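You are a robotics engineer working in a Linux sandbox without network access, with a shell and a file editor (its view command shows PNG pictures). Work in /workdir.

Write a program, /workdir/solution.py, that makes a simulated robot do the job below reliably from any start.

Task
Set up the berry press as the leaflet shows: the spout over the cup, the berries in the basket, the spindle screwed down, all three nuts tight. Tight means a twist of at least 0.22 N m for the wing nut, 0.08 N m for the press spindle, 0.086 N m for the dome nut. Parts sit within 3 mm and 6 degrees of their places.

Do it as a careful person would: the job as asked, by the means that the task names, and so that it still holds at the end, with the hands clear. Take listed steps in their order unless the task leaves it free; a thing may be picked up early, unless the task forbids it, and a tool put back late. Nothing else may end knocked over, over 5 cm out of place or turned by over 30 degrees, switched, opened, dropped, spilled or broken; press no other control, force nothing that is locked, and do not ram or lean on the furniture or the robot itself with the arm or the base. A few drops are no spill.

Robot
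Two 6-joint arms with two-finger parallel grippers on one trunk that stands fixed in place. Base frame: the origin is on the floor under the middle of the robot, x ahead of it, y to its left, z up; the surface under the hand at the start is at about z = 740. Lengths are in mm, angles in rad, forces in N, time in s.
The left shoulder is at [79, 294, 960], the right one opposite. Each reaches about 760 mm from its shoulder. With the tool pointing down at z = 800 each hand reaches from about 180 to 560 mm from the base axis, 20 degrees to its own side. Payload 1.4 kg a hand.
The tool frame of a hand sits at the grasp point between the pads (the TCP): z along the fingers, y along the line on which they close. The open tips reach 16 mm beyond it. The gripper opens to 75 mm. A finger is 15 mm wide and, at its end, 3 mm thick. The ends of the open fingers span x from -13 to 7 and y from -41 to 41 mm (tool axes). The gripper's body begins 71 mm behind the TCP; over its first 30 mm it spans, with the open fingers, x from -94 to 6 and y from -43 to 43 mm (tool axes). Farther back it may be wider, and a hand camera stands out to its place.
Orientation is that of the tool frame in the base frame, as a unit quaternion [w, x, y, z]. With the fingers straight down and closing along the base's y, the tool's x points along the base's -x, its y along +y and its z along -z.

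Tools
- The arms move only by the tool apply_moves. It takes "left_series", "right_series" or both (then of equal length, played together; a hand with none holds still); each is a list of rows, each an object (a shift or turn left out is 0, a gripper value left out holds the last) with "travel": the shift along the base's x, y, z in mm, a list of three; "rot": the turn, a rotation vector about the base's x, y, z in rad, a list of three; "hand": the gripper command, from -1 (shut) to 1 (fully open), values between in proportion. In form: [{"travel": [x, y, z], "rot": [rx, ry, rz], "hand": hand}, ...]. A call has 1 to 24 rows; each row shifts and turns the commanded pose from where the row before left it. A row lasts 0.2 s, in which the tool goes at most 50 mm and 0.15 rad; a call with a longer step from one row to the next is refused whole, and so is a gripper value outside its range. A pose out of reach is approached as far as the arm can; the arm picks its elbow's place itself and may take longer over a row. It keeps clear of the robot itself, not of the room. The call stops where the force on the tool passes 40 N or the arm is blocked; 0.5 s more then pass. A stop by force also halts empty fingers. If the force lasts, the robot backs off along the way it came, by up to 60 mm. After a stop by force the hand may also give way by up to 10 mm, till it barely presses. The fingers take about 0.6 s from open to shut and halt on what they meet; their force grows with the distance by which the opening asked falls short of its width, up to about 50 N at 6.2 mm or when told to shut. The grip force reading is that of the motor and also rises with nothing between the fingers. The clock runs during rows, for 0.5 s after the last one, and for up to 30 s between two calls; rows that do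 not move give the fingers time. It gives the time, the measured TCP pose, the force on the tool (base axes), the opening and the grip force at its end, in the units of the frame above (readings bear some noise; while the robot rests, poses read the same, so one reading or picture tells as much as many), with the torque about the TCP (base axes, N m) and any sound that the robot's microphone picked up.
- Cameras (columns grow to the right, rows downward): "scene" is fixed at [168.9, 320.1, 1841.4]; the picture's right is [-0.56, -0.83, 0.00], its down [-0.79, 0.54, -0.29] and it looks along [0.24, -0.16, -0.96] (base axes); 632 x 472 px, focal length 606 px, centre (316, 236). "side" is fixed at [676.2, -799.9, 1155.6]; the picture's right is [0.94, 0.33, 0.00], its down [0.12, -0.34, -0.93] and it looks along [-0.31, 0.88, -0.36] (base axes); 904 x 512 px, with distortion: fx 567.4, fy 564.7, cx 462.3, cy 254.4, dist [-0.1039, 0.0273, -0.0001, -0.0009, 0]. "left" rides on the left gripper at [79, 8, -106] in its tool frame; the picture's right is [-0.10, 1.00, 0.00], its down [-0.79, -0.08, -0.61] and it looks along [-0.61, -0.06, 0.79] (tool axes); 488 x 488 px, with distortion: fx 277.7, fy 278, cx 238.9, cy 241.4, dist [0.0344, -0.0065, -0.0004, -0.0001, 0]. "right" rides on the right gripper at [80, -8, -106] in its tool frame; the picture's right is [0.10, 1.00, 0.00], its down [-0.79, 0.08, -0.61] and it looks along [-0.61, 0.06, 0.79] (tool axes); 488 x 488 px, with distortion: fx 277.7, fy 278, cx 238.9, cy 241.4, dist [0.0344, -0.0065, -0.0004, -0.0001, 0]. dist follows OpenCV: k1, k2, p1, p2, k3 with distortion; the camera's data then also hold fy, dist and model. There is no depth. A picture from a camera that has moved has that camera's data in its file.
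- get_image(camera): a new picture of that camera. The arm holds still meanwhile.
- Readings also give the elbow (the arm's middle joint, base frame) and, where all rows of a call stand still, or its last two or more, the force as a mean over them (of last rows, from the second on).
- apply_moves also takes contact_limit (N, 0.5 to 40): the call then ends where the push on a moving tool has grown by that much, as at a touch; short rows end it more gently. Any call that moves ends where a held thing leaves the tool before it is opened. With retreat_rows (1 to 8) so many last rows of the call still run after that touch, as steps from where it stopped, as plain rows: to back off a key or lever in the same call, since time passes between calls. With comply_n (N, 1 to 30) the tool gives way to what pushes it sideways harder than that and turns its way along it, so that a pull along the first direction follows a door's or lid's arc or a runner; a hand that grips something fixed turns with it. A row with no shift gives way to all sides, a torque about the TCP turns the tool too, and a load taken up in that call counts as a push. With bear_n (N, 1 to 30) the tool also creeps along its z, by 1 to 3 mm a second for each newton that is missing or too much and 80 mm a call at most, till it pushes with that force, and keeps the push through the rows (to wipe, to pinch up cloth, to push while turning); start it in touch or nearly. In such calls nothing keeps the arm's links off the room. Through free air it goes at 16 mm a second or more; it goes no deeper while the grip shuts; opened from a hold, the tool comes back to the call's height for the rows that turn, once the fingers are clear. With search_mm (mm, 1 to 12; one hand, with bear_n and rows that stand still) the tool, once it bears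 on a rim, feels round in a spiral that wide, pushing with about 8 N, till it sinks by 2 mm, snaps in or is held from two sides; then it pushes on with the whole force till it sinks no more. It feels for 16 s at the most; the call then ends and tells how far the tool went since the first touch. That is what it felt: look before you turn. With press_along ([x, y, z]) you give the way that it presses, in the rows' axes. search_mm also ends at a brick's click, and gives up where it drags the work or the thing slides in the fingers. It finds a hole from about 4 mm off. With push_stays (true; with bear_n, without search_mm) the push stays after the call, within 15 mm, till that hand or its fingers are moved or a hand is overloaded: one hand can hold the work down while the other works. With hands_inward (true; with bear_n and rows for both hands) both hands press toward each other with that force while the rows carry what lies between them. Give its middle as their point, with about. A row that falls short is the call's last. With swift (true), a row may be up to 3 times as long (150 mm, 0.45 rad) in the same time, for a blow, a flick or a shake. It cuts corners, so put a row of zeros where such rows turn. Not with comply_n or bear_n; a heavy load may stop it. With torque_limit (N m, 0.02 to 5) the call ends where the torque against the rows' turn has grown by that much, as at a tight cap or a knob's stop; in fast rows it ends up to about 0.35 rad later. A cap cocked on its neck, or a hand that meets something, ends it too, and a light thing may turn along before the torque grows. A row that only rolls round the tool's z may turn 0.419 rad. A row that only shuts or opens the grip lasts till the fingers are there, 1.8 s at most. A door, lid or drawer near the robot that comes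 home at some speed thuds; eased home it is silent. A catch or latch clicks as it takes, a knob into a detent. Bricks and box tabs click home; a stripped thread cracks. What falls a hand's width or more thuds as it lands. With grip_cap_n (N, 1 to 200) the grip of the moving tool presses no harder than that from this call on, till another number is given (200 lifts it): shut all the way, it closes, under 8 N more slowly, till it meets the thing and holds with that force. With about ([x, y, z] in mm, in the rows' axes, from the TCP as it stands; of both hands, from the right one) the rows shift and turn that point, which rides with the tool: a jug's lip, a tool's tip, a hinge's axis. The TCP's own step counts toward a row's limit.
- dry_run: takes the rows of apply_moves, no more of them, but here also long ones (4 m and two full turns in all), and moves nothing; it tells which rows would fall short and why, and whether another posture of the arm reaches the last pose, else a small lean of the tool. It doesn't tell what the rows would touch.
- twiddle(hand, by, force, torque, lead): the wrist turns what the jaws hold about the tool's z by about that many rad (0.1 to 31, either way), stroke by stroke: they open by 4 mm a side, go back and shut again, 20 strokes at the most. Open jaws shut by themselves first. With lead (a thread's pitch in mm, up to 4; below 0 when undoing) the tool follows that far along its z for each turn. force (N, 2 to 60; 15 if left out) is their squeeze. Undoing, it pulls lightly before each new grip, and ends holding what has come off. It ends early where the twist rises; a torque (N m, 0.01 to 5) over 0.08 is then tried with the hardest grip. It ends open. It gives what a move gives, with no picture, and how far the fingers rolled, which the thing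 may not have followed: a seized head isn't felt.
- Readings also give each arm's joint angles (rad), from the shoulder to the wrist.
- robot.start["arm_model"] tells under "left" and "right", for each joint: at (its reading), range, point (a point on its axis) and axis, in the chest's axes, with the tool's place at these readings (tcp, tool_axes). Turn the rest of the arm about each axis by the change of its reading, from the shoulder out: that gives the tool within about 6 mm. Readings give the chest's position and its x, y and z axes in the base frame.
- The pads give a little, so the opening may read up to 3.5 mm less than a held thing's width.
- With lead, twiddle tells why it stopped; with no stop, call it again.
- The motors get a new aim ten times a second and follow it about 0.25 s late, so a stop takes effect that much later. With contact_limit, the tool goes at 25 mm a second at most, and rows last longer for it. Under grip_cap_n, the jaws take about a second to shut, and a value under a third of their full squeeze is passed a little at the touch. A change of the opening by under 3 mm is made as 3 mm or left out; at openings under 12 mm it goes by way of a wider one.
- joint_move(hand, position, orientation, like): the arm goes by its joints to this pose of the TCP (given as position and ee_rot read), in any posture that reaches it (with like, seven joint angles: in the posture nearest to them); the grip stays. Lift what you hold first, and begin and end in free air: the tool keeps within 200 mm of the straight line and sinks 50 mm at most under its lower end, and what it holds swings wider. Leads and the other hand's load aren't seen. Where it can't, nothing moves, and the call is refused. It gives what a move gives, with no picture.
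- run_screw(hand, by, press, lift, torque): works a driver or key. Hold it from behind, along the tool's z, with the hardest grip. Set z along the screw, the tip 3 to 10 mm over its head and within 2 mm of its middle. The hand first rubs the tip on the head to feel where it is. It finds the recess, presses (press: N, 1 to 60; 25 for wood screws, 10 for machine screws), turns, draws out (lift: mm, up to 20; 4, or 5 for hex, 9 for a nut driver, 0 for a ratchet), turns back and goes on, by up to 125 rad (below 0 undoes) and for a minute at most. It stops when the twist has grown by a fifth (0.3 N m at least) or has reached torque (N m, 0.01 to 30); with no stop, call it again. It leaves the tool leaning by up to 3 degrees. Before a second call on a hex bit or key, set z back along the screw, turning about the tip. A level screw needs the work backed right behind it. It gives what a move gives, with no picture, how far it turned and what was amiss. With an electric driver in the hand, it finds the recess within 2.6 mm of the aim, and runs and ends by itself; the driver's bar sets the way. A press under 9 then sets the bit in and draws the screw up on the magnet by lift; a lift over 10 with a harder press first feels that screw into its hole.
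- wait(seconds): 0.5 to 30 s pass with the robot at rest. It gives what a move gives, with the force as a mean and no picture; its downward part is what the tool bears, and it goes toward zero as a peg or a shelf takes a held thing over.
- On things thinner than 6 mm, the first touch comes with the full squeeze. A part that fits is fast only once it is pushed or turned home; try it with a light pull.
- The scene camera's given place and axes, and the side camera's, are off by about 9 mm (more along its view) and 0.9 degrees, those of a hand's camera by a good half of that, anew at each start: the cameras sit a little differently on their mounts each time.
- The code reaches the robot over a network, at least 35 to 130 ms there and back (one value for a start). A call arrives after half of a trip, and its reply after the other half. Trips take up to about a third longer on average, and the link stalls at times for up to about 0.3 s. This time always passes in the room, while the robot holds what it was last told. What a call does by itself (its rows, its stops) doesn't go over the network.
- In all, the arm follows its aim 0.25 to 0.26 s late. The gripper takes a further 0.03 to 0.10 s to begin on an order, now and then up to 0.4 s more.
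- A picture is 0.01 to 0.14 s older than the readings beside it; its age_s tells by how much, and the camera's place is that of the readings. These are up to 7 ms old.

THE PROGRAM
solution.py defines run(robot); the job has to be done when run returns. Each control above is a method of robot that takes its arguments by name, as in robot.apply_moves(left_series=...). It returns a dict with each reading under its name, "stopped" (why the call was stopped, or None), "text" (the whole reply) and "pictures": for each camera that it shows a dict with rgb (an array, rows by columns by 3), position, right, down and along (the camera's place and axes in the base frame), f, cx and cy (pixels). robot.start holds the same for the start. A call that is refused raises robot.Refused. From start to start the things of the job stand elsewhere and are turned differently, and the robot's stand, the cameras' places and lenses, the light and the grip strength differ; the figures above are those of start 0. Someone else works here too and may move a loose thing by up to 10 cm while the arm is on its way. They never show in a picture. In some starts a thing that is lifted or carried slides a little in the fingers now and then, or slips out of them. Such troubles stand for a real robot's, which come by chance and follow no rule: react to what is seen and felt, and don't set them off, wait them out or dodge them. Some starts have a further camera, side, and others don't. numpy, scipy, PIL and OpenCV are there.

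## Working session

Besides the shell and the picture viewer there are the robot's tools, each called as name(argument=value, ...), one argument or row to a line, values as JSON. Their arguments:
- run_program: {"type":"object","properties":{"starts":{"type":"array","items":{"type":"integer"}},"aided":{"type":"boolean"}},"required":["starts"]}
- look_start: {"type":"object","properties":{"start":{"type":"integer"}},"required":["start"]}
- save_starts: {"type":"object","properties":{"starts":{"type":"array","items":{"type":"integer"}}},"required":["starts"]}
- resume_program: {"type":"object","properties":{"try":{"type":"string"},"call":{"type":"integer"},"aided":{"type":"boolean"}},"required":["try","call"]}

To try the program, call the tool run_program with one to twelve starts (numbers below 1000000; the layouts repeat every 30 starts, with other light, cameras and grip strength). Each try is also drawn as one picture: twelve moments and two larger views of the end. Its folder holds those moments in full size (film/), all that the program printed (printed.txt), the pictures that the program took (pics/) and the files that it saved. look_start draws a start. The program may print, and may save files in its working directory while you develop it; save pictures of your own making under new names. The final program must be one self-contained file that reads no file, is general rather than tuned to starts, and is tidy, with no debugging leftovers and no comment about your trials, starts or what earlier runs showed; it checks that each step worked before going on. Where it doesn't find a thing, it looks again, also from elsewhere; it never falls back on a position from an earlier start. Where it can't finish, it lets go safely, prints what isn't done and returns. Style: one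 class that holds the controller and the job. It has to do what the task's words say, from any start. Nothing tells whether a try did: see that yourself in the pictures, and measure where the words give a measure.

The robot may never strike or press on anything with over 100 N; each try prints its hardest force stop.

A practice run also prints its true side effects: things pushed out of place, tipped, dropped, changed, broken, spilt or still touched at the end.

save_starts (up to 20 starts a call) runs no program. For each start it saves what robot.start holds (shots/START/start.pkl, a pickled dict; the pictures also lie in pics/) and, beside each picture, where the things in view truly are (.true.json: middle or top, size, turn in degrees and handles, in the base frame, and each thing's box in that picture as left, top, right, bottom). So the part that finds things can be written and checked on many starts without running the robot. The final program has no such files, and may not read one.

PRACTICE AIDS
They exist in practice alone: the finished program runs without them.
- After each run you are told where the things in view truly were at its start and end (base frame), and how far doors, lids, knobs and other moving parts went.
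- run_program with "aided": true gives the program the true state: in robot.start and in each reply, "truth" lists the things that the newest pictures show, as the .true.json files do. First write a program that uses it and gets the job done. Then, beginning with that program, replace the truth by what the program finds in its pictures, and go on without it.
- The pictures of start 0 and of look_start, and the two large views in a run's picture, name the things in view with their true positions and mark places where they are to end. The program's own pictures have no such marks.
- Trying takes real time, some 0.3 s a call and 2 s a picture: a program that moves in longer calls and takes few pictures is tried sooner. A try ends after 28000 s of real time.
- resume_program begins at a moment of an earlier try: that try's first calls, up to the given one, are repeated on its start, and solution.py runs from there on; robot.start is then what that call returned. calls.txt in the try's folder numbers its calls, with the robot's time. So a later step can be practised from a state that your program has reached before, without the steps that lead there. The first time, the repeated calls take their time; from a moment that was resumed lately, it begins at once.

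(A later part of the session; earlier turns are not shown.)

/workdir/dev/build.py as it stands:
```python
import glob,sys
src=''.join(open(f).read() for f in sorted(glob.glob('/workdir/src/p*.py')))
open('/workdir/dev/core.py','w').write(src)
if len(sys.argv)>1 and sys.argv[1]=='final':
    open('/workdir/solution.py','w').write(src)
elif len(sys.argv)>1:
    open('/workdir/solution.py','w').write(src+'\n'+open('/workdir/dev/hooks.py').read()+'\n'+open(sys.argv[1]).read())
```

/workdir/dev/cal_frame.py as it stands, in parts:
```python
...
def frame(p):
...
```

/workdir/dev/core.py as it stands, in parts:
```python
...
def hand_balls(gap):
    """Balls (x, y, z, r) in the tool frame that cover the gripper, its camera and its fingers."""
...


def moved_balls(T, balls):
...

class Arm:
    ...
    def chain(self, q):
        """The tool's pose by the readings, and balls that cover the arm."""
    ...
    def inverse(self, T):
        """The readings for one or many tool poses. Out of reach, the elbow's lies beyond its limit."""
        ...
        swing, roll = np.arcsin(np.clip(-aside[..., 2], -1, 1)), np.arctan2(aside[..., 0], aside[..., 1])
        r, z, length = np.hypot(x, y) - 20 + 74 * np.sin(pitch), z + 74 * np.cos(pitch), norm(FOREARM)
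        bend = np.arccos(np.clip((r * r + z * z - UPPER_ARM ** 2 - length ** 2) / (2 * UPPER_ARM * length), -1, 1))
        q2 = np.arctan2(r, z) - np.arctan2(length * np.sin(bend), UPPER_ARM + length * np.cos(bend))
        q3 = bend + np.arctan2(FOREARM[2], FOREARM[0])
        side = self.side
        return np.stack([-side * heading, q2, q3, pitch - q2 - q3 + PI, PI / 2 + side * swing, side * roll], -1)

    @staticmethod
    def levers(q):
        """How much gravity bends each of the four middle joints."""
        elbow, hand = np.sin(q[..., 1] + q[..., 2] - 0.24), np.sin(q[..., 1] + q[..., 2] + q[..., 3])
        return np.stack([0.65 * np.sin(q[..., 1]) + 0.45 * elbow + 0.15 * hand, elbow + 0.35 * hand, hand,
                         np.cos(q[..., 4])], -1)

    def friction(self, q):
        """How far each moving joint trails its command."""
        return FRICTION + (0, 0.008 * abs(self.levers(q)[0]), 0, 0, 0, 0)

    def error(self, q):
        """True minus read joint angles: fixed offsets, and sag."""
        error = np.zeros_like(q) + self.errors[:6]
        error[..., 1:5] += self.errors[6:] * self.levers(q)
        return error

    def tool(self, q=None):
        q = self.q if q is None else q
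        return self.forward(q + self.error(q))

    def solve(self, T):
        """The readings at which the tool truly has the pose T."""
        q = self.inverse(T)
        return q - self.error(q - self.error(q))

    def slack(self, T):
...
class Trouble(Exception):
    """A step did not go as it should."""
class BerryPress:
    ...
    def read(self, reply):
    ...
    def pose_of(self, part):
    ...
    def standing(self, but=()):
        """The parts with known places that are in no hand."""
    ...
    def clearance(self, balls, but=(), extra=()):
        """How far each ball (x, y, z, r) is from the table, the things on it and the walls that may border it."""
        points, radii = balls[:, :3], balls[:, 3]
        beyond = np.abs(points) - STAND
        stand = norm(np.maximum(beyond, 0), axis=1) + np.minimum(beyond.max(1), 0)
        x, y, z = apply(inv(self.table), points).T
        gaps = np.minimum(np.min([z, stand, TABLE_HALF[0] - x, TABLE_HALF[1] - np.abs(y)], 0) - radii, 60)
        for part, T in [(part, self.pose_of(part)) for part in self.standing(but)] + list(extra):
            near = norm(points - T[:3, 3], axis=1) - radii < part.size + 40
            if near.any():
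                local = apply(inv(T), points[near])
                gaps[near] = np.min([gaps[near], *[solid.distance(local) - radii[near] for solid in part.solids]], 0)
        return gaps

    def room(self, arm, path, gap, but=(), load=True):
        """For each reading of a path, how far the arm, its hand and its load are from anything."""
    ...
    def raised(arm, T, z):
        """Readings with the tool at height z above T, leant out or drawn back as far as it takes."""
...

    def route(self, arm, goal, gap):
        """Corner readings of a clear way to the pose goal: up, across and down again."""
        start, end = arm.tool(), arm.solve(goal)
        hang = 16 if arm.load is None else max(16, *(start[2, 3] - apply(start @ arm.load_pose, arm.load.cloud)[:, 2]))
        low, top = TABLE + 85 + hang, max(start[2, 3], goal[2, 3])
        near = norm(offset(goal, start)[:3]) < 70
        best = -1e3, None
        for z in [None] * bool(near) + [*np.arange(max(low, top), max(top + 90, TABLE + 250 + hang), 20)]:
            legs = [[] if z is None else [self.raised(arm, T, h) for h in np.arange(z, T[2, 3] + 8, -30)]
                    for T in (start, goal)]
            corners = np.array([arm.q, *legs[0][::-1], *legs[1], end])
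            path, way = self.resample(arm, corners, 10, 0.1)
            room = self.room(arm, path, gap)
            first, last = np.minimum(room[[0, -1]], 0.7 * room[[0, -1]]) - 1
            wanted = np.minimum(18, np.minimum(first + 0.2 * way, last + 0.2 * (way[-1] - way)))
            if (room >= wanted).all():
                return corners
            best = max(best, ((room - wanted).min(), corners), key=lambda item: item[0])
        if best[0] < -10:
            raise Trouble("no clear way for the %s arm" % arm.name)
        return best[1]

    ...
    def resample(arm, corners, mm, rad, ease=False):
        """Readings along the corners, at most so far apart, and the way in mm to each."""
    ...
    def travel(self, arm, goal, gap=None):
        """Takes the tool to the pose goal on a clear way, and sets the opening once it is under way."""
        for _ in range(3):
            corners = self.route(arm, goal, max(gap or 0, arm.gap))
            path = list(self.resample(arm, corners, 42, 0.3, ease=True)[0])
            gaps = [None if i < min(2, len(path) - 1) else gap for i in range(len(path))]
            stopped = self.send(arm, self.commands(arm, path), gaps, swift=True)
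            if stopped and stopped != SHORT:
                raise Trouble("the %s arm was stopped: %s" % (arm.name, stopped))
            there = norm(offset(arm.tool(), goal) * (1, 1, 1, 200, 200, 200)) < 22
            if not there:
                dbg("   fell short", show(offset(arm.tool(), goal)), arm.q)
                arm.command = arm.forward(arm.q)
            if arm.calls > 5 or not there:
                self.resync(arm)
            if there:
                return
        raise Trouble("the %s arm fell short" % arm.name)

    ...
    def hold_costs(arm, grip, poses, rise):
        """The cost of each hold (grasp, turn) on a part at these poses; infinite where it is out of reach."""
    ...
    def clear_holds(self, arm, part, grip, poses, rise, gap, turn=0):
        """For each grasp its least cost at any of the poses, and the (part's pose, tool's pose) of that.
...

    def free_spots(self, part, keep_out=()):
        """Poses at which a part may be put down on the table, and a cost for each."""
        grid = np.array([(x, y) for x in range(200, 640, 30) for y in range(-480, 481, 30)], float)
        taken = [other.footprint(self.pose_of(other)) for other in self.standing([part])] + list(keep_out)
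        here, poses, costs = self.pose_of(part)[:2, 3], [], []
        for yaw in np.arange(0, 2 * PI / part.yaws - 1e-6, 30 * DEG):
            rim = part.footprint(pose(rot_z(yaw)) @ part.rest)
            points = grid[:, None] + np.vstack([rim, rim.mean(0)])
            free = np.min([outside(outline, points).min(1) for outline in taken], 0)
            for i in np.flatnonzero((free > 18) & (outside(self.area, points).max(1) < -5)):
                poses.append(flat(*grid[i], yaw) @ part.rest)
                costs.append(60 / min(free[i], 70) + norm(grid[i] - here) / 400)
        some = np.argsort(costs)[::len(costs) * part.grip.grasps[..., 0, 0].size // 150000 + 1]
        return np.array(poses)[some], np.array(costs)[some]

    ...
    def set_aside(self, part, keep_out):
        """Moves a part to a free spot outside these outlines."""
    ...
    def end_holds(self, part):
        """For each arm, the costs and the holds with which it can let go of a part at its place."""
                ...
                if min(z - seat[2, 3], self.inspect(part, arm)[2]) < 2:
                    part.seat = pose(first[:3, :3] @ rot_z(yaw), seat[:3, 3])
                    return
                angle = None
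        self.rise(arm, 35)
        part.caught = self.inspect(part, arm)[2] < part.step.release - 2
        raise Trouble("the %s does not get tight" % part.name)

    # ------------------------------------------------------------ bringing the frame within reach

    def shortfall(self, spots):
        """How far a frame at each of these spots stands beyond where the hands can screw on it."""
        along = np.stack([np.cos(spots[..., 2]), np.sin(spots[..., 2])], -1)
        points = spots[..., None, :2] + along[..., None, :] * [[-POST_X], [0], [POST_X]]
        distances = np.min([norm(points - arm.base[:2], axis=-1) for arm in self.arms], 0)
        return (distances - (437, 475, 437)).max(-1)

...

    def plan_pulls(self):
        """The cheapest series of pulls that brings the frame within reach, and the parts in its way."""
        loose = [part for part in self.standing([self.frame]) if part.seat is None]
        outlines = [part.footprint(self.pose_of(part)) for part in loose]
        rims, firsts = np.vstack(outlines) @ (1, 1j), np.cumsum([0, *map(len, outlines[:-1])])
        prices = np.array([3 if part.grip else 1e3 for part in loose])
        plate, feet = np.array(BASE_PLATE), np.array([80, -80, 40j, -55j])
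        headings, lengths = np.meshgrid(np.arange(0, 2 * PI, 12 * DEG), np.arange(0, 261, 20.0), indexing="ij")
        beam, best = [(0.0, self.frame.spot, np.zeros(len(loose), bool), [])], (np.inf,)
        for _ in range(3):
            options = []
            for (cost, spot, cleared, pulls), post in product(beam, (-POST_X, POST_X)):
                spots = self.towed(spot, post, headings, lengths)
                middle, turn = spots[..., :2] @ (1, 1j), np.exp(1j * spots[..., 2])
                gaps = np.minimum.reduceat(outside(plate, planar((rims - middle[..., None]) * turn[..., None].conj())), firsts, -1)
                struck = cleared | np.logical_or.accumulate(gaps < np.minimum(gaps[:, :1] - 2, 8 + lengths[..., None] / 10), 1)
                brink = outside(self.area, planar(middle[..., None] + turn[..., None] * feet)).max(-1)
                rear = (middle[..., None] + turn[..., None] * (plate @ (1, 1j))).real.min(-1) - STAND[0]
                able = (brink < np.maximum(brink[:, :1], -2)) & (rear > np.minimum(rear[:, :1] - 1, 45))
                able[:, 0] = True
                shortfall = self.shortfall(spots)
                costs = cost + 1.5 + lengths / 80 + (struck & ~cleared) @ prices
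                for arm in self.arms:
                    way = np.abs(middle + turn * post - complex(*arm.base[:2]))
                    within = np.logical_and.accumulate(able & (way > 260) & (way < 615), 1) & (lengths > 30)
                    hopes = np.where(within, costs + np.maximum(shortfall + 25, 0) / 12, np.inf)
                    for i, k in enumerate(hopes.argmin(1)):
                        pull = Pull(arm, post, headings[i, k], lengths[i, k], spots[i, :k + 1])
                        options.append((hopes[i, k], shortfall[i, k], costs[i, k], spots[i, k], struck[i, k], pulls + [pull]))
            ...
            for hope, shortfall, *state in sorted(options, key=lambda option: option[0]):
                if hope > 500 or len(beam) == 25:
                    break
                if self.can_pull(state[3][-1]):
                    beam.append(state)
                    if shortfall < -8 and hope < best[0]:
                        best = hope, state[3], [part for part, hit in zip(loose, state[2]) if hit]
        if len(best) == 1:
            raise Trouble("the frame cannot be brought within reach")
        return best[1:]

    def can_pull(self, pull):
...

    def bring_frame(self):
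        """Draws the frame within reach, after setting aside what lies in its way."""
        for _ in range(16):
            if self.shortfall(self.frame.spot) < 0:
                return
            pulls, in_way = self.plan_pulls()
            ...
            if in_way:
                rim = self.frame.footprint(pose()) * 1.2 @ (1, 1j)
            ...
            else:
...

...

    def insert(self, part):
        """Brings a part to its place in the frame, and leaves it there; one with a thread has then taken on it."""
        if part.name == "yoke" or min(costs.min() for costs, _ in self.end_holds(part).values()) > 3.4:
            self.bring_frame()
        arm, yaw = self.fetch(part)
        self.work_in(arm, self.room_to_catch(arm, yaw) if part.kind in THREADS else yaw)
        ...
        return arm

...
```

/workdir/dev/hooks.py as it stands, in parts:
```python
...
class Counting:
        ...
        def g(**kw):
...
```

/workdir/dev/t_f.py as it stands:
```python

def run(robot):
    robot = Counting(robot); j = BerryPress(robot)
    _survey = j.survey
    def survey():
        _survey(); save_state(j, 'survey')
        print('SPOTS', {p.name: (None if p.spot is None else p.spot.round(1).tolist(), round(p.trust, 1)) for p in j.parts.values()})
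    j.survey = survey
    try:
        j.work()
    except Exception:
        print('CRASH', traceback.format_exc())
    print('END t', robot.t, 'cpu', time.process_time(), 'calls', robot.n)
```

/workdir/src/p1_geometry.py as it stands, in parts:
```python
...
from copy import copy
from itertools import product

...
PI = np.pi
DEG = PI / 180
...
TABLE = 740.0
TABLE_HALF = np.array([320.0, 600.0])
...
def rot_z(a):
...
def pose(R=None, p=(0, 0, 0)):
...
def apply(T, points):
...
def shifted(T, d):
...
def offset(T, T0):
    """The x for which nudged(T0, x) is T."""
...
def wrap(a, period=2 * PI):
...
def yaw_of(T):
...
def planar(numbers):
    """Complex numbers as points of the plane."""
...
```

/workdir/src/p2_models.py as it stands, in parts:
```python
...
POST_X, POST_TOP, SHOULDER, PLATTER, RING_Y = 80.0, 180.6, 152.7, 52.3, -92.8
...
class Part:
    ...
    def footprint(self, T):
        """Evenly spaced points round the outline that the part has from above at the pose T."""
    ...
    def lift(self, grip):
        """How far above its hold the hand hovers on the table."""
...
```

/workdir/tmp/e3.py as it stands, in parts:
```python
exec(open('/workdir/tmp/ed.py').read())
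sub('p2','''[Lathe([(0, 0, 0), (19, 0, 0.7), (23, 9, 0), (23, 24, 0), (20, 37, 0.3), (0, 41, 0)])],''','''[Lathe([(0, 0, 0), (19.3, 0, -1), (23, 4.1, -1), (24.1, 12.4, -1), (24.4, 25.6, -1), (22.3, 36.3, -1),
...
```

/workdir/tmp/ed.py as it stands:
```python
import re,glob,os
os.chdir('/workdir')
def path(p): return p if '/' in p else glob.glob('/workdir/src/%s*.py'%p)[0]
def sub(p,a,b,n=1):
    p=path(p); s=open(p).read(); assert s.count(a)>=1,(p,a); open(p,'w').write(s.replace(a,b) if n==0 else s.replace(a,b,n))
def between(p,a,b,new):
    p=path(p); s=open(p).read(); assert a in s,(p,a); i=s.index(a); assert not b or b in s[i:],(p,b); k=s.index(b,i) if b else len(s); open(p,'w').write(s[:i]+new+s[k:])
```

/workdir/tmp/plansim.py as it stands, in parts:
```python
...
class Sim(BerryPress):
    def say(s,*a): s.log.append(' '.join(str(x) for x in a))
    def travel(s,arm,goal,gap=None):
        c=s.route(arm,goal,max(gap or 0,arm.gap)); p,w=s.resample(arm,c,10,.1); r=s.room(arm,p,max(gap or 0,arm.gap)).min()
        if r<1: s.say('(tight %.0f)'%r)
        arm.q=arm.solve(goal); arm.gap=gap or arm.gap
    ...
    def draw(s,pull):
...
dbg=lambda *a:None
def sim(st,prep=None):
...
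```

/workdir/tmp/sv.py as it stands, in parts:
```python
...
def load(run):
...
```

```bash
cd /workdir && cat > tmp/t34.py <<'E'
__name__='x'; exec(open('/workdir/tmp/plansim.py').read())
def why(j,part):
    T=j.pose_of(part); print(part.name,part.spot,'frame',j.frame.spot,[apply(j.pose_of(j.frame),(x,0,0)) for x in(-80,80)])
    print({p.name:p.spot[:2].round().tolist() for p in j.standing([part]) if p.spot is not None and norm(p.spot[:2]-part.spot[:2])<200})
    for grip in part.grips:
      for arm in j.arms:
        c=j.hold_costs(arm,grip,[T],part.lift(grip))[0]; rows=[]
        for k,t in zip(*np.nonzero(np.isfinite(c))):
            tool=T@grip.grasps[k,t]; b0=np.vstack([moved_balls(tool,hand_balls(grip.open)),arm.chain(arm.inverse(tool))[1]])
            b=np.vstack([b0+(0,0,z,0) for z in np.linspace(0,part.lift(grip),3)]); g=j.clearance(b,[part]); hi=b[:,2]-b[:,3]>tool[2,3]-4
            i=np.flatnonzero(hi)[g[hi].argmin()]
            rows.append((round(g[hi].min(),1),round(g.min(),1),round(c[k,t],1),round(np.arctan2(-tool[2,0],-tool[2,2])/DEG),round(wrap(yaw_of(tool)-PI)/DEG),b[i].round().tolist()))
        print(arm.name,len(rows)); [print('   ',*r) for r in sorted(rows)[::-1][:4]]
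    if part.step: print('ends',{a.name:c for a,(c,_) in j.end_holds(part).items()})
if len(sys.argv)>1 and 't34' in sys.argv[0]:
  for st,n in eval(sys.argv[1]):
    keep=[]; sim(st,keep.append); j=keep[0]
    if j.parts[n].spot is not None: why(j,j.parts[n])
    else:
        for a in j.arms: print(a.name,a.q,a.tool()[:3,3])
E
python3 tmp/t34.py "[(1,'wing 1'),(5,'disc'),(18,'spindle')]"
```

```text
1 5s cup:l15 @15 pan:l-0 @-0 disc:l15 @15 basket:l15 @15 berries:l15 @15 plate:l15 @15 yoke:l35 @35 TROUBLE wing 1 no hand can carry the wing 1
wing 1 [787.   359.     0.61] frame [407.01 356.19  -0.59] [array([340.69, 400.92, 740.  ]), array([473.34, 311.45, 740.  ])]
{}
left 0
right 0
left 0
right 0
left 2
    -3.5 -3.5 3.5 57 5 [491.0, 328.0, 953.0, 42.0]
    -9.9 -9.9 4.7 57 15 [494.0, 313.0, 948.0, 42.0]
right 0
ends {'left': array([2.91, 2.05, 1.48, 1.16, 1.34, 1.87, 2.46, 3.05, 3.53]), 'right': array([inf, inf, inf, inf, inf, inf, inf, inf, inf])}
5 3s cup:l-0 @-0 pan:l15 @15 TROUBLE disc no hand can carry the disc
disc [209.    75.    -0.87] frame [383.26 104.52   0.38] [array([309.09,  74.56, 740.  ]), array([457.44, 134.49, 740.  ])]
{'frame': [383.0, 105.0], 'spindle': [208.0, -16.0]}
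left 120
    0.6 -0.3 1.8 -25 55 [178.0, 132.0, 809.0, 8.0]
    0.0 -0.1 0.4 0 -5 [288.0, 68.0, 841.0, 15.0]
    -0.4 -0.4 6.3 52 -140 [172.0, 120.0, 861.0, 8.0]
    -1.2 -1.2 1.6 -25 -50 [219.0, -7.0, 775.0, 9.0]
right 128
    0.2 -0.1 0.4 0 10 [292.0, 60.0, 841.0, 15.0]
    0.0 -0.1 0.4 0 -5 [288.0, 68.0, 841.0, 15.0]
    -1.2 -1.2 2.1 -25 -50 [219.0, -7.0, 775.0, 9.0]
    -5.5 -5.5 0.4 0 25 [306.0, 71.0, 816.0, 8.0]
ends {'left': array([ inf, 4.78, 2.2 , 1.58, 1.87, 2.62, 3.35, 4.12, 5.05]), 'right': array([ inf, 5.12, 2.92, 1.82, 1.95, 2.64, 3.37, 4.13, 4.93])}
18 7s cup:l15 @15 pan:l15 @15 disc:l15 @15 basket:l15 @15 berries:l15 @15 plate:l15 @15 PULL140 yoke:r35 @35 wing 1:l25 @25 Sl220 wing 2:r35 @35 Sl230 spindle:l40L TROUBLE spindle no clear way for the left arm
left [ 0.3   1.14  0.88  0.44  1.35 -0.27] [646.57  92.51 798.78]
right [-0.24 -0.13  1.87  1.31  1.57  0.  ] [ 268.61 -352.01  995.  ]
```

```bash
cd /workdir && cat > tmp/t35.py <<'E'
__name__='x'; exec(open('/workdir/tmp/plansim.py').read())
_route=Sim.route
def route(s,arm,goal,gap):
    try: c=_route(s,arm,goal,gap); bad=False
    except Trouble:
        c=np.array([arm.q,s.raised(arm,arm.tool(),900),s.raised(arm,goal,900),arm.solve(goal)]); bad=True
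    p,w=s.resample(arm,c,10,.1); r=s.room(arm,p,gap)
    if bad or r.min()<-5:
        print(arm.name,'from',arm.tool()[:3,3],'to',goal[:3,3],'room',r[::3].round(), 'table',s.table[:3,3],yaw_of(s.table),'leaflet',s.parts['leaflet'].spot,'frame',s.frame.spot)
        q=p[r.argmin()]; T,links=arm.chain(q); b=np.vstack([moved_balls(T,hand_balls(gap)),links]); g=s.clearance(b); print('   ',b[g.argmin()],g.min(),g.argmin(),len(b),T[:3,3],[ (k,s.clearance(b,[x]).min().round()) for k,x in s.parts.items() if s.clearance(b,[x]).min()>g.min()+.1])
    if bad: raise Trouble('route')
    return c
Sim.route=route
for st in (14,18,23,25): sim(st)
E
python3 tmp/t35.py
```

```text
right from [ 280.26 -435.58  991.93] to [ 274.87 -307.5   995.  ] room [-37.  -6.  24.  52.  60.] table [610. 134. 740.] 0.0 leaflet None frame [562.92 121.63  -1.64]
    [ 366.87 -495.03 1054.5     8.  ] -37.032086165759665 93 104 [ 280.1 -435.5  993.2] []
14 11s (tight -37) cup:l15 @15 pan:l35 @35 disc:l15 @15 basket:l42 @42 berries:l25 @25 plate:l25 @25 PULL140 PULL120 yoke:r48 > yoke:l15 @15 wing 1:l52 @52 Sl220 wing 2:l15 @15 Sl220 spindle:r15 > spindle:l-36 @46 Sl220 handle:r42 > handle:l15 @15 dome:l35 @35 Sl220
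left from [646.57  92.51 798.78] to [585.64 132.79 794.28] room [22. 51. 60. 60. 60. 60. 37. 23.  7.  3. -0.  8. 10.] table [581.73  93.86 740.  ] -0.017453292519943295 leaflet None frame [351.57 144.29   0.1 ]
    [460.14 165.82 930.74  10.  ] -1.3763906726672523 6 104 [588.37 131.94 887.16] [('wing 2', np.float64(-1.0))]
18 8s cup:l15 @15 pan:l15 @15 disc:l15 @15 basket:l15 @15 berries:l15 @15 plate:l15 @15 PULL140 yoke:r35 @35 wing 1:l25 @25 Sl220 wing 2:r35 @35 Sl230 spindle:l40L TROUBLE spindle route
right from [ 267.76 -460.44  971.81] to [ 268.61 -352.01  995.  ] room [-25. -21.   3.  27.  50.] table [616.  98. 740.] 0.0 leaflet None frame [488.41  96.01   3.12]
    [ 339.87 -519.29 1041.18    8.  ] -25.287209785669802 91 104 [ 267.88 -460.51  982.5 ] []
23 10s (tight -26) cup:l15 @15 pan:l25 @25 disc:l15 @15 basket:l15 @15 berries:l15 @15 plate:l15 @15 PULL140 PULL60 yoke:r25 > yoke:l15 @15 wing 1:r42 @42 Sl230 wing 2:r52 @52 Sl220 spindle:r40L > spindle:r-25 @57 Sl220 handle:r48 @48 dome:l15 @15 Sl220
right from [ 313.18 -119.15  972.47] to [ 274.87 -307.5   995.  ] room [53. 49. 43. 38. 33. 30. 18. -6.] table [515.91 239.04 740.  ] 0.017453292519943295 leaflet None frame [561.63  53.19   2.71]
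    [ 353.69 -369.74 1064.44    8.  ] -13.858412777781155 93 104 [ 274.73 -307.5   995.77] []
right from [ 274.87 -307.5   995.  ] to [204.75 133.35 821.28] room [-14.   7.  28.  31.  34.  37.  41.  46.  52.  57.  60.  60.  60.  60.  60.  60.  60.  60.  34.  12.   8.] table [515.91 239.04 740.  ] 0.017453292519943295 leaflet None frame [454.76 282.91   1.87]
    [ 353.69 -369.74 1064.44    8.  ] -13.858412777781155 93 104 [ 274.73 -307.5   995.77] []
25 10s (tight -14) cup:l35 @35 pan:l15 @15 disc:l25 @25 basket:l25 @25 berries:l25 @25 plate:l25 @25 PULL140 PULL140 yoke:l48 @48 wing 1:l15 @15 Sl210 wing 2:l15 @15 Sl230 (tight -14) spindle:r40L > spindle:l-12 @70 Sl220 handle:l15 @15 dome:l15 @15 Sl230
```

```bash
cd /workdir && cat > tmp/e4.py <<'E'
exec(open('/workdir/tmp/ed.py').read())
sub('p6','TABLE_HALF[1] - np.abs(y)], 0)','TABLE_HALF[1] - y, TABLE_HALF[1] + 110 + y], 0)')
sub('p6','''        for z in [None] * bool(near) + [*np.arange(max(low, top), max(top + 90, TABLE + 250 + hang), 20)]:
''','''        heights = [*np.arange(max(low, top), max(top + 90, TABLE + 250 + hang), 20), *np.arange(low - 15, top, -15)]
        for z in [None] * bool(near) + heights:
''')
sub('p6','''    def free_spots(self''','''    def can_take(self, part):
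        """Whether any hand can get at a part as it lies."""
        return any(self.clear_holds(arm, part, grip, [self.pose_of(part)], part.lift(grip), grip.open)[1]
                   for grip in part.grips for arm in self.arms)

    def free_spots(self''')
between('p9','    def shortfall(self','    @staticmethod\n    def towed','''    @staticmethod
    def beam_points(spots):
        """The posts and the press axis of a frame at each of these spots, as complex numbers."""
        return (spots[..., :2] @ (1, 1j))[..., None] + np.exp(1j * spots[..., 2:]) * (-POST_X, 0, POST_X)

    def overreach(self, spots):
        """How far a frame at each of these spots stands beyond where the hands can screw on it."""
        distances = np.min([np.abs(self.beam_points(spots) - complex(*arm.base[:2])) for arm in self.arms], 0)
        return (distances - (437, 475, 437)).max(-1)

    def crowding(self, part, spots):
        """How much too near a frame at each of these spots stands to a part, or to the nearer arm's way there."""
        here = complex(*part.spot[:2])
        base = min((complex(*arm.base[:2]) for arm in self.arms), key=lambda base: abs(here - base))
        points = (self.beam_points(spots) - here) * abs(base - here) / (base - here)
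        aside = np.abs(points - np.clip(points.real, 0, max(abs(base - here) - 330, 0)))
        return np.maximum(135 - np.abs(points), 75 - aside).max(-1)

''')
sub('p9','''    def plan_pulls(self):
        """The cheapest series of pulls that brings the frame within reach, and the parts in its way."""''','''    def plan_pulls(self, measure):
        """The cheapest series of pulls that makes a measure of the frame's spot negative, and the parts in its way."""''')
sub('p9','shortfall = self.shortfall(spots)','shortfall = measure(spots)')
sub('p9','''prices = np.array([3 if part.grip else 1e3 for part in loose])''','''prices = np.array([3 if self.can_take(part) else 1e3 for part in loose])''')
sub('p9','''            raise Trouble("the frame cannot be brought within reach")
        return best[1:]
''','''            raise Trouble("there is no way to draw the frame")
        spot, self.frame.spot = self.frame.spot, best[1][-1].spots[-1]
        blocked = [part for part, price in zip(loose, prices) if price < 10 and not self.can_take(part)]
        self.frame.spot = spot
        return best[1], best[2] + blocked
''')
between('p9','    def bring_frame(self','','''    def move_frame(self, measure):
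        """Draws the frame till a measure of its spot is negative, after setting aside what lies in its way."""
        for _ in range(16):
            if measure(self.frame.spot) < 0:
                return
            pulls, in_way = self.plan_pulls(measure)
            dbg("PULLS", self.frame.spot, [(p.arm.name, p.post, round(p.heading / DEG), p.length) for p in pulls], [p.name for p in in_way])
            if in_way:
                rim = self.frame.footprint(pose()) * 1.3 @ (1, 1j)
                self.set_aside(in_way[0], [planar(pull.spots[:, :2] @ [[1], [1j]] + np.exp(1j * pull.spots[:, 2:]) * rim).reshape(-1, 2)
                                           for pull in pulls])
            else:
                self.draw(pulls[0])
        raise Trouble("the frame does not get where it is needed")
''')
sub('p9','# ------------------------------------------------------------ bringing the frame within reach','# ------------------------------------------------------------ moving the frame')
sub('pb','''        if part.name == "yoke" or min(costs.min() for costs, _ in self.end_holds(part).values()) > 3.4:
            self.bring_frame()
''','''        if self.parts["yoke"].seat is None:
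            self.arrange(part)
''')
sub('pb','''    def insert(self, part):''','''    def arrange(self, part):
        """Moves the frame if a part's step needs it. The yoke covers the posts, so its step is the last chance."""
        last = part.name == "yoke"
        for each in self.standing() if last else [part]:
            if each.grips and each.seat is None and not self.can_take(each):
                self.move_frame(partial(self.crowding, each))
        if last or min(costs.min() for costs, _ in self.end_holds(part).values()) > 3.4:
            self.move_frame(self.overreach)

    def insert(self, part):''')
sub('p1','from itertools import product','from functools import partial\nfrom itertools import product')
E
python3 tmp/e4.py && python3 dev/build.py && export OMP_NUM_THREADS=1; (python3 tmp/plansim.py "[1,5,18,14,23,25,10]" > tmp/ps0.txt 2>&1 &  python3 tmp/plansim.py "[22,4,6,12,29,24,11]" > tmp/ps1.txt 2>&1; wait); cat tmp/ps0.txt tmp/ps1.txt
```

```text
1 11s cup:l15 @15 pan:l-0 @-0 disc:l15 @15 basket:l15 @15 berries:l15 @15 plate:l15 @15 PULL120 PULL40 yoke:l35 @35 wing 1:l57L > wing 1:l15 @15 Sl220 wing 2:l15 @15 Sl220 spindle:l42 > spindle:l-36 @46 Sl220 handle:l25 @25 dome:l48 @48 Sl220
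5 11s cup:l-0 @-0 pan:l15 @15 PULL80 disc:l-0 @-0 basket:l15 @15 berries:l15 @15 plate:l48 @48 PULL60 yoke:r35 @35 wing 1:r42 @42 Sl220 wing 2:r15 > TROUBLE wing 2 no clear way for the left arm
18 12s cup:l15 @15 pan:l15 @15 disc:l15 @15 basket:l15 @15 berries:l15 @15 plate:l15 @15 PULL140 PULL60 PULL120 yoke:r25 > yoke:l15 @15 wing 1:l25 @25 Sl220 wing 2:r15 > wing 2:l15 @15 Sl230 spindle:l40L > spindle:l48 @-34 Sl220 handle:r15 > handle:l15 @15 dome:l52 @52 Sl220
14 10s cup:l15 @15 pan:l35 @35 disc:l15 @15 basket:l42 @42 berries:l25 @25 plate:l25 @25 PULL140 PULL120 yoke:r48 > yoke:l15 @15 wing 1:l52 @52 Sl220 wing 2:l15 @15 Sl220 spindle:r15 > spindle:l-36 @46 Sl220 handle:r42 > handle:l15 @15 dome:l35 @35 Sl220
23 11s cup:l15 @15 pan:l25 @25 disc:l15 @15 basket:l15 @15 berries:l15 @15 plate:l15 @15 PULL140 PULL60 yoke:r25 > yoke:l15 @15 wing 1:r42 @42 Sl230 wing 2:r52 @52 Sl220 spindle:r40L > spindle:r-25 @57 Sl220 handle:r48 @48 dome:l15 @15 Sl220
25 10s cup:l35 @35 pan:l15 @15 disc:l25 @25 basket:l25 @25 berries:l25 @25 plate:l25 @25 PULL140 PULL140 yoke:l48 @48 wing 1:l15 @15 Sl210 wing 2:l15 @15 Sl230 spindle:r40L > spindle:l-12 @70 Sl220 handle:l15 @15 dome:l15 @15 Sl230
10 20s yoke:r15 > handle:r25 > PULL140 PULL140 cup:r52 @52 pan:l-0 > pan:r25 @25 disc:r15 @15 basket:l15 > basket:r15 @15 berries:l-0 > berries:r15 @15 plate:r15 @15 yoke:r15 @15 wing 1:r15 @15 Sr220 wing 2:r15 @15 Sr230 spindle:r-12 @70 Sr210 handle:r25 @25 dome:r15 @15 Sr220
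22 10s cup:r25 @25 pan:r35 @35 disc:r42 @42 basket:l25 > basket:r42 @42 berries:l15 > berries:r42 @42 plate:r42 @42 dome:r15 > PULL140 PULL140 PULL80 yoke:r48 @48 wing 1:r15 @15 Sr210 wing 2:r-0 @-0 Sr220 spindle:r-25 @57 Sr220 handle:r15 @15 dome:r15 @15 Sr210
4 10s cup:l15 @15 pan:l35 @35 disc:l25 @25 basket:l25 @25 berries:l25 @25 plate:l25 @25 PULL140 PULL140 yoke:r52 > yoke:l15 @15 wing 1:l15 @15 Sl220 wing 2:l15 @15 Sl230 spindle:l52 @-30 Sl220 handle:r52 @52 dome:l25 @25 Sl210
6 10s cup:l35 @35 pan:l25 @25 disc:l35 @35 basket:l25 @25 berries:l25 @25 plate:l25 @25 PULL140 PULL100 yoke:r35 > yoke:l15 @15 wing 1:r42 @42 Sl220 wing 2:l35 @35 Sl220 spindle:r-12 @70 Sl220 handle:r52 @52 dome:l15 @15 Sl220
12 11s cup:l15 @15 pan:l35 @35 disc:l35 @35 basket:l35 @35 berries:l35 @35 plate:r42 @42 PULL140 PULL140 PULL140 yoke:r52 > yoke:l15 @15 wing 1:l15 @15 Sl220 wing 2:r15 > wing 2:l15 @15 Sl230 spindle:l15 > spindle:l-36 @46 Sl220 handle:l25 @25 dome:r15 > dome:l15 @15 Sl220
29 13s cup:l25 @25 pan:l15 > pan:l35 @35 disc:l35 @35 basket:l42 @42 berries:l42 @42 plate:r42 @42 PULL140 PULL140 PULL120 yoke:r40L > yoke:l15 @15 wing 1:l15 @15 Sl220 wing 2:r25 @25 Sl220 spindle:l53L > spindle:l-25 @57 Sl230 handle:r48 @48 dome:r48 @48 Sl190
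24 11s cup:l15 @15 pan:l25 @25 disc:l25 @25 basket:l35 @35 berries:l25 @25 plate:l25 @25 PULL100 PULL140 PULL60 yoke:r40L > yoke:l15 @15 wing 1:l15 @15 Sl230 wing 2:r15 > wing 2:l15 @15 Sl220 spindle:r15 > spindle:l-25 @57 Sl210 handle:l35 @35 dome:r15 > dome:l15 @15 Sl230
11 10s cup:l15 @15 pan:l-12 @-12 disc:r15 @15 basket:l35 @35 berries:l35 @35 plate:r35 @35 PULL140 PULL140 PULL40 yoke:l52 @52 wing 1:l15 @15 Sl220 wing 2:r35 @35 Sl220 spindle:l-36 @46 Sl220 handle:l48 @48 dome:r42 @42 Sl220
```

```bash
cd /workdir && sed -i 's/for st in (14,18,23,25)/for st in eval(sys.argv[1])/' tmp/t35.py && python3 tmp/t35.py "[5]"
```

```text
left from [198.2 464.7 995. ] to [320.   -28.08 807.42] room [ 60.  60.  60.  54.  56.  60.  60.  60.  60.  60.  60.  56.  42.  24.   9.  -8. -10.   2.  20.  60.  60.  30.   2.   8.] table [478.  92. 740.] 0.0 leaflet [675.   336.    -1.57] frame [408.65 169.99   0.83]
    [376.81 131.29 899.3    2.4 ] -9.002353454752916 58 104 [393.51 149.52 911.19] [('yoke', np.float64(2.0))]
5 11s cup:l-0 @-0 pan:l15 @15 PULL80 disc:l-0 @-0 basket:l15 @15 berries:l15 @15 plate:l48 @48 PULL60 yoke:r35 @35 wing 1:r42 @42 Sl220 wing 2:r15 > TROUBLE wing 2 route
```

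```bash
cd /workdir && cat > tmp/e5.py <<'E'
exec(open('/workdir/tmp/ed.py').read())
between('p6','    def route(self','    @staticmethod\n    def resample','''    @staticmethod
    def room_wanted(room, way):
        """The room that a path should have after this much way from an end at which it has this room."""
        return np.minimum(18, min(room, 0.7 * room) - 1 + 0.2 * way)

    def way_up(self, arm, T, gap):
        """The drift to the side, for each mm of height, with which the hand best gets clear of the pose T."""
        heights, options = np.arange(0, 141, 10), []
        for drift in [0, *(0.45 * rot_z(k * PI / 4)[:, 0] for k in range(8))]:
            path = [arm.solve(T), *(self.raised(arm, shifted(T, h * drift), T[2, 3] + h) for h in heights[1:])]
            room = self.room(arm, path, gap)
            options.append(((room - self.room_wanted(room[0], heights))[1:].min(), drift))
            if options[0][0] > 0:
                break
        return max(options, key=lambda option: option[0])[1]

    def route(self, arm, goal, gap):
        """Corner readings of a way to the pose goal (up, across and down again), and whether it is a narrow one."""
        start = arm.tool()
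        hang = 16 if arm.load is None else max(16, *(start[2, 3] - apply(start @ arm.load_pose, arm.load.cloud)[:, 2]))
        low, top = TABLE + 85 + hang, max(start[2, 3], goal[2, 3])
        near = norm(offset(goal, start)[:3]) < 70
        heights = [*np.arange(max(low, top), max(top + 90, TABLE + 250 + hang), 20), *np.arange(low - 15, top, -15)]
        ends, best = [(T, self.way_up(arm, T, gap)) for T in (start, goal)], (-15, None)
        for z in [0] * bool(near) + heights:
            up, down = ([self.raised(arm, shifted(T, min(h - T[2, 3], 140) * drift), h) for h in np.arange(z, T[2, 3] + 8, -30)]
                        for T, drift in ends)
            corners = np.array([arm.q, *up[::-1], *down, arm.solve(goal)])
            path, way = self.resample(arm, corners, 10, 0.1)
            room = self.room(arm, path, gap)
            spare = (room - np.minimum(self.room_wanted(room[0], way), self.room_wanted(room[-1], way[-1] - way))).min()
            if spare >= 0:
                return corners, False
            best = max(best, (spare, corners), key=lambda item: item[0])
        if best[1] is None:
            raise Trouble("no clear way for the %s arm" % arm.name)
        return best[1], True

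''')
sub('p6','''            corners = self.route(arm, goal, max(gap or 0, arm.gap))
            path = list(self.resample(arm, corners, 42, 0.3, ease=True)[0])''','''            corners, narrow = self.route(arm, goal, max(gap or 0, arm.gap))
            path = list(self.resample(arm, corners, *((18, 0.15) if narrow else (42, 0.3)), ease=True)[0])''')
sub('tmp/plansim.py',"c=s.route(arm,goal,max(gap or 0,arm.gap));","c,nar=s.route(arm,goal,max(gap or 0,arm.gap));")
sub('tmp/plansim.py',"if r<1: s.say('(tight %.0f)'%r)","if r<1 or nar: s.say('(tight %.0f)'%r)")
E
python3 tmp/e5.py && python3 dev/build.py && export OMP_NUM_THREADS=1; (python3 tmp/plansim.py "range(0,15)" > tmp/ps0.txt 2>&1 &  python3 tmp/plansim.py "range(15,30)" > tmp/ps1.txt 2>&1; wait); grep -h "tight\|TROUBLE\|room\|Error" tmp/ps0.txt tmp/ps1.txt; cut -d' ' -f2 tmp/ps0.txt tmp/ps1.txt | xargs
```

```text
5 19s cup:l-0 @-0 pan:l15 @15 PULL80 disc:l-0 @-0 basket:l15 @15 berries:l15 @15 plate:l48 @48 PULL60 yoke:r35 @35 wing 1:r42 @42 Sl220 wing 2:r15 > wing 2:l15 @15 Sl230 spindle:l-25 (tight 6) @57 Sl210 handle:l15 @15 dome:r42 @42 Sl200
9 16s cup:l15 @15 pan:l-0 @-0 disc:l15 @15 basket:l15 @15 berries:l15 @15 plate:r53L > plate:l15 @15 PULL140 PULL40 yoke:r15 > yoke:l15 @15 wing 1:l15 @15 Sl220 wing 2:r35 @35 Sl220 spindle:l48 (tight 10) @-34 Sl220 handle:r35 @35 dome:l25 @25 Sl220
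27 20s cup:l15 @15 pan:l-0 @-0 disc:l15 @15 basket:l15 @15 berries:l15 @15 plate:r15 @15 PULL60 yoke:r42 @42 wing 1:r48L (tight 5) > wing 1:l15 @15 Sl220 wing 2:l-0 @-0 Sl230 spindle:r0 > spindle:r-36 @46 Sl220 handle:l25 @25 dome:r25 @25 Sl210
15s 15s 15s 15s 14s 19s 14s 15s 14s 16s 26s 15s 17s 14s 15s 14s 13s 15s 19s 12s 17s 19s 15s 15s 18s 15s 16s 20s 14s 19s
```

```bash
cd /workdir && python3 dev/build.py dev/t_f.py && python3 -c "import ast;ast.parse(open('solution.py').read())" && python3 tmp/names.py
```

```text
undefined set()
self attrs set()
```

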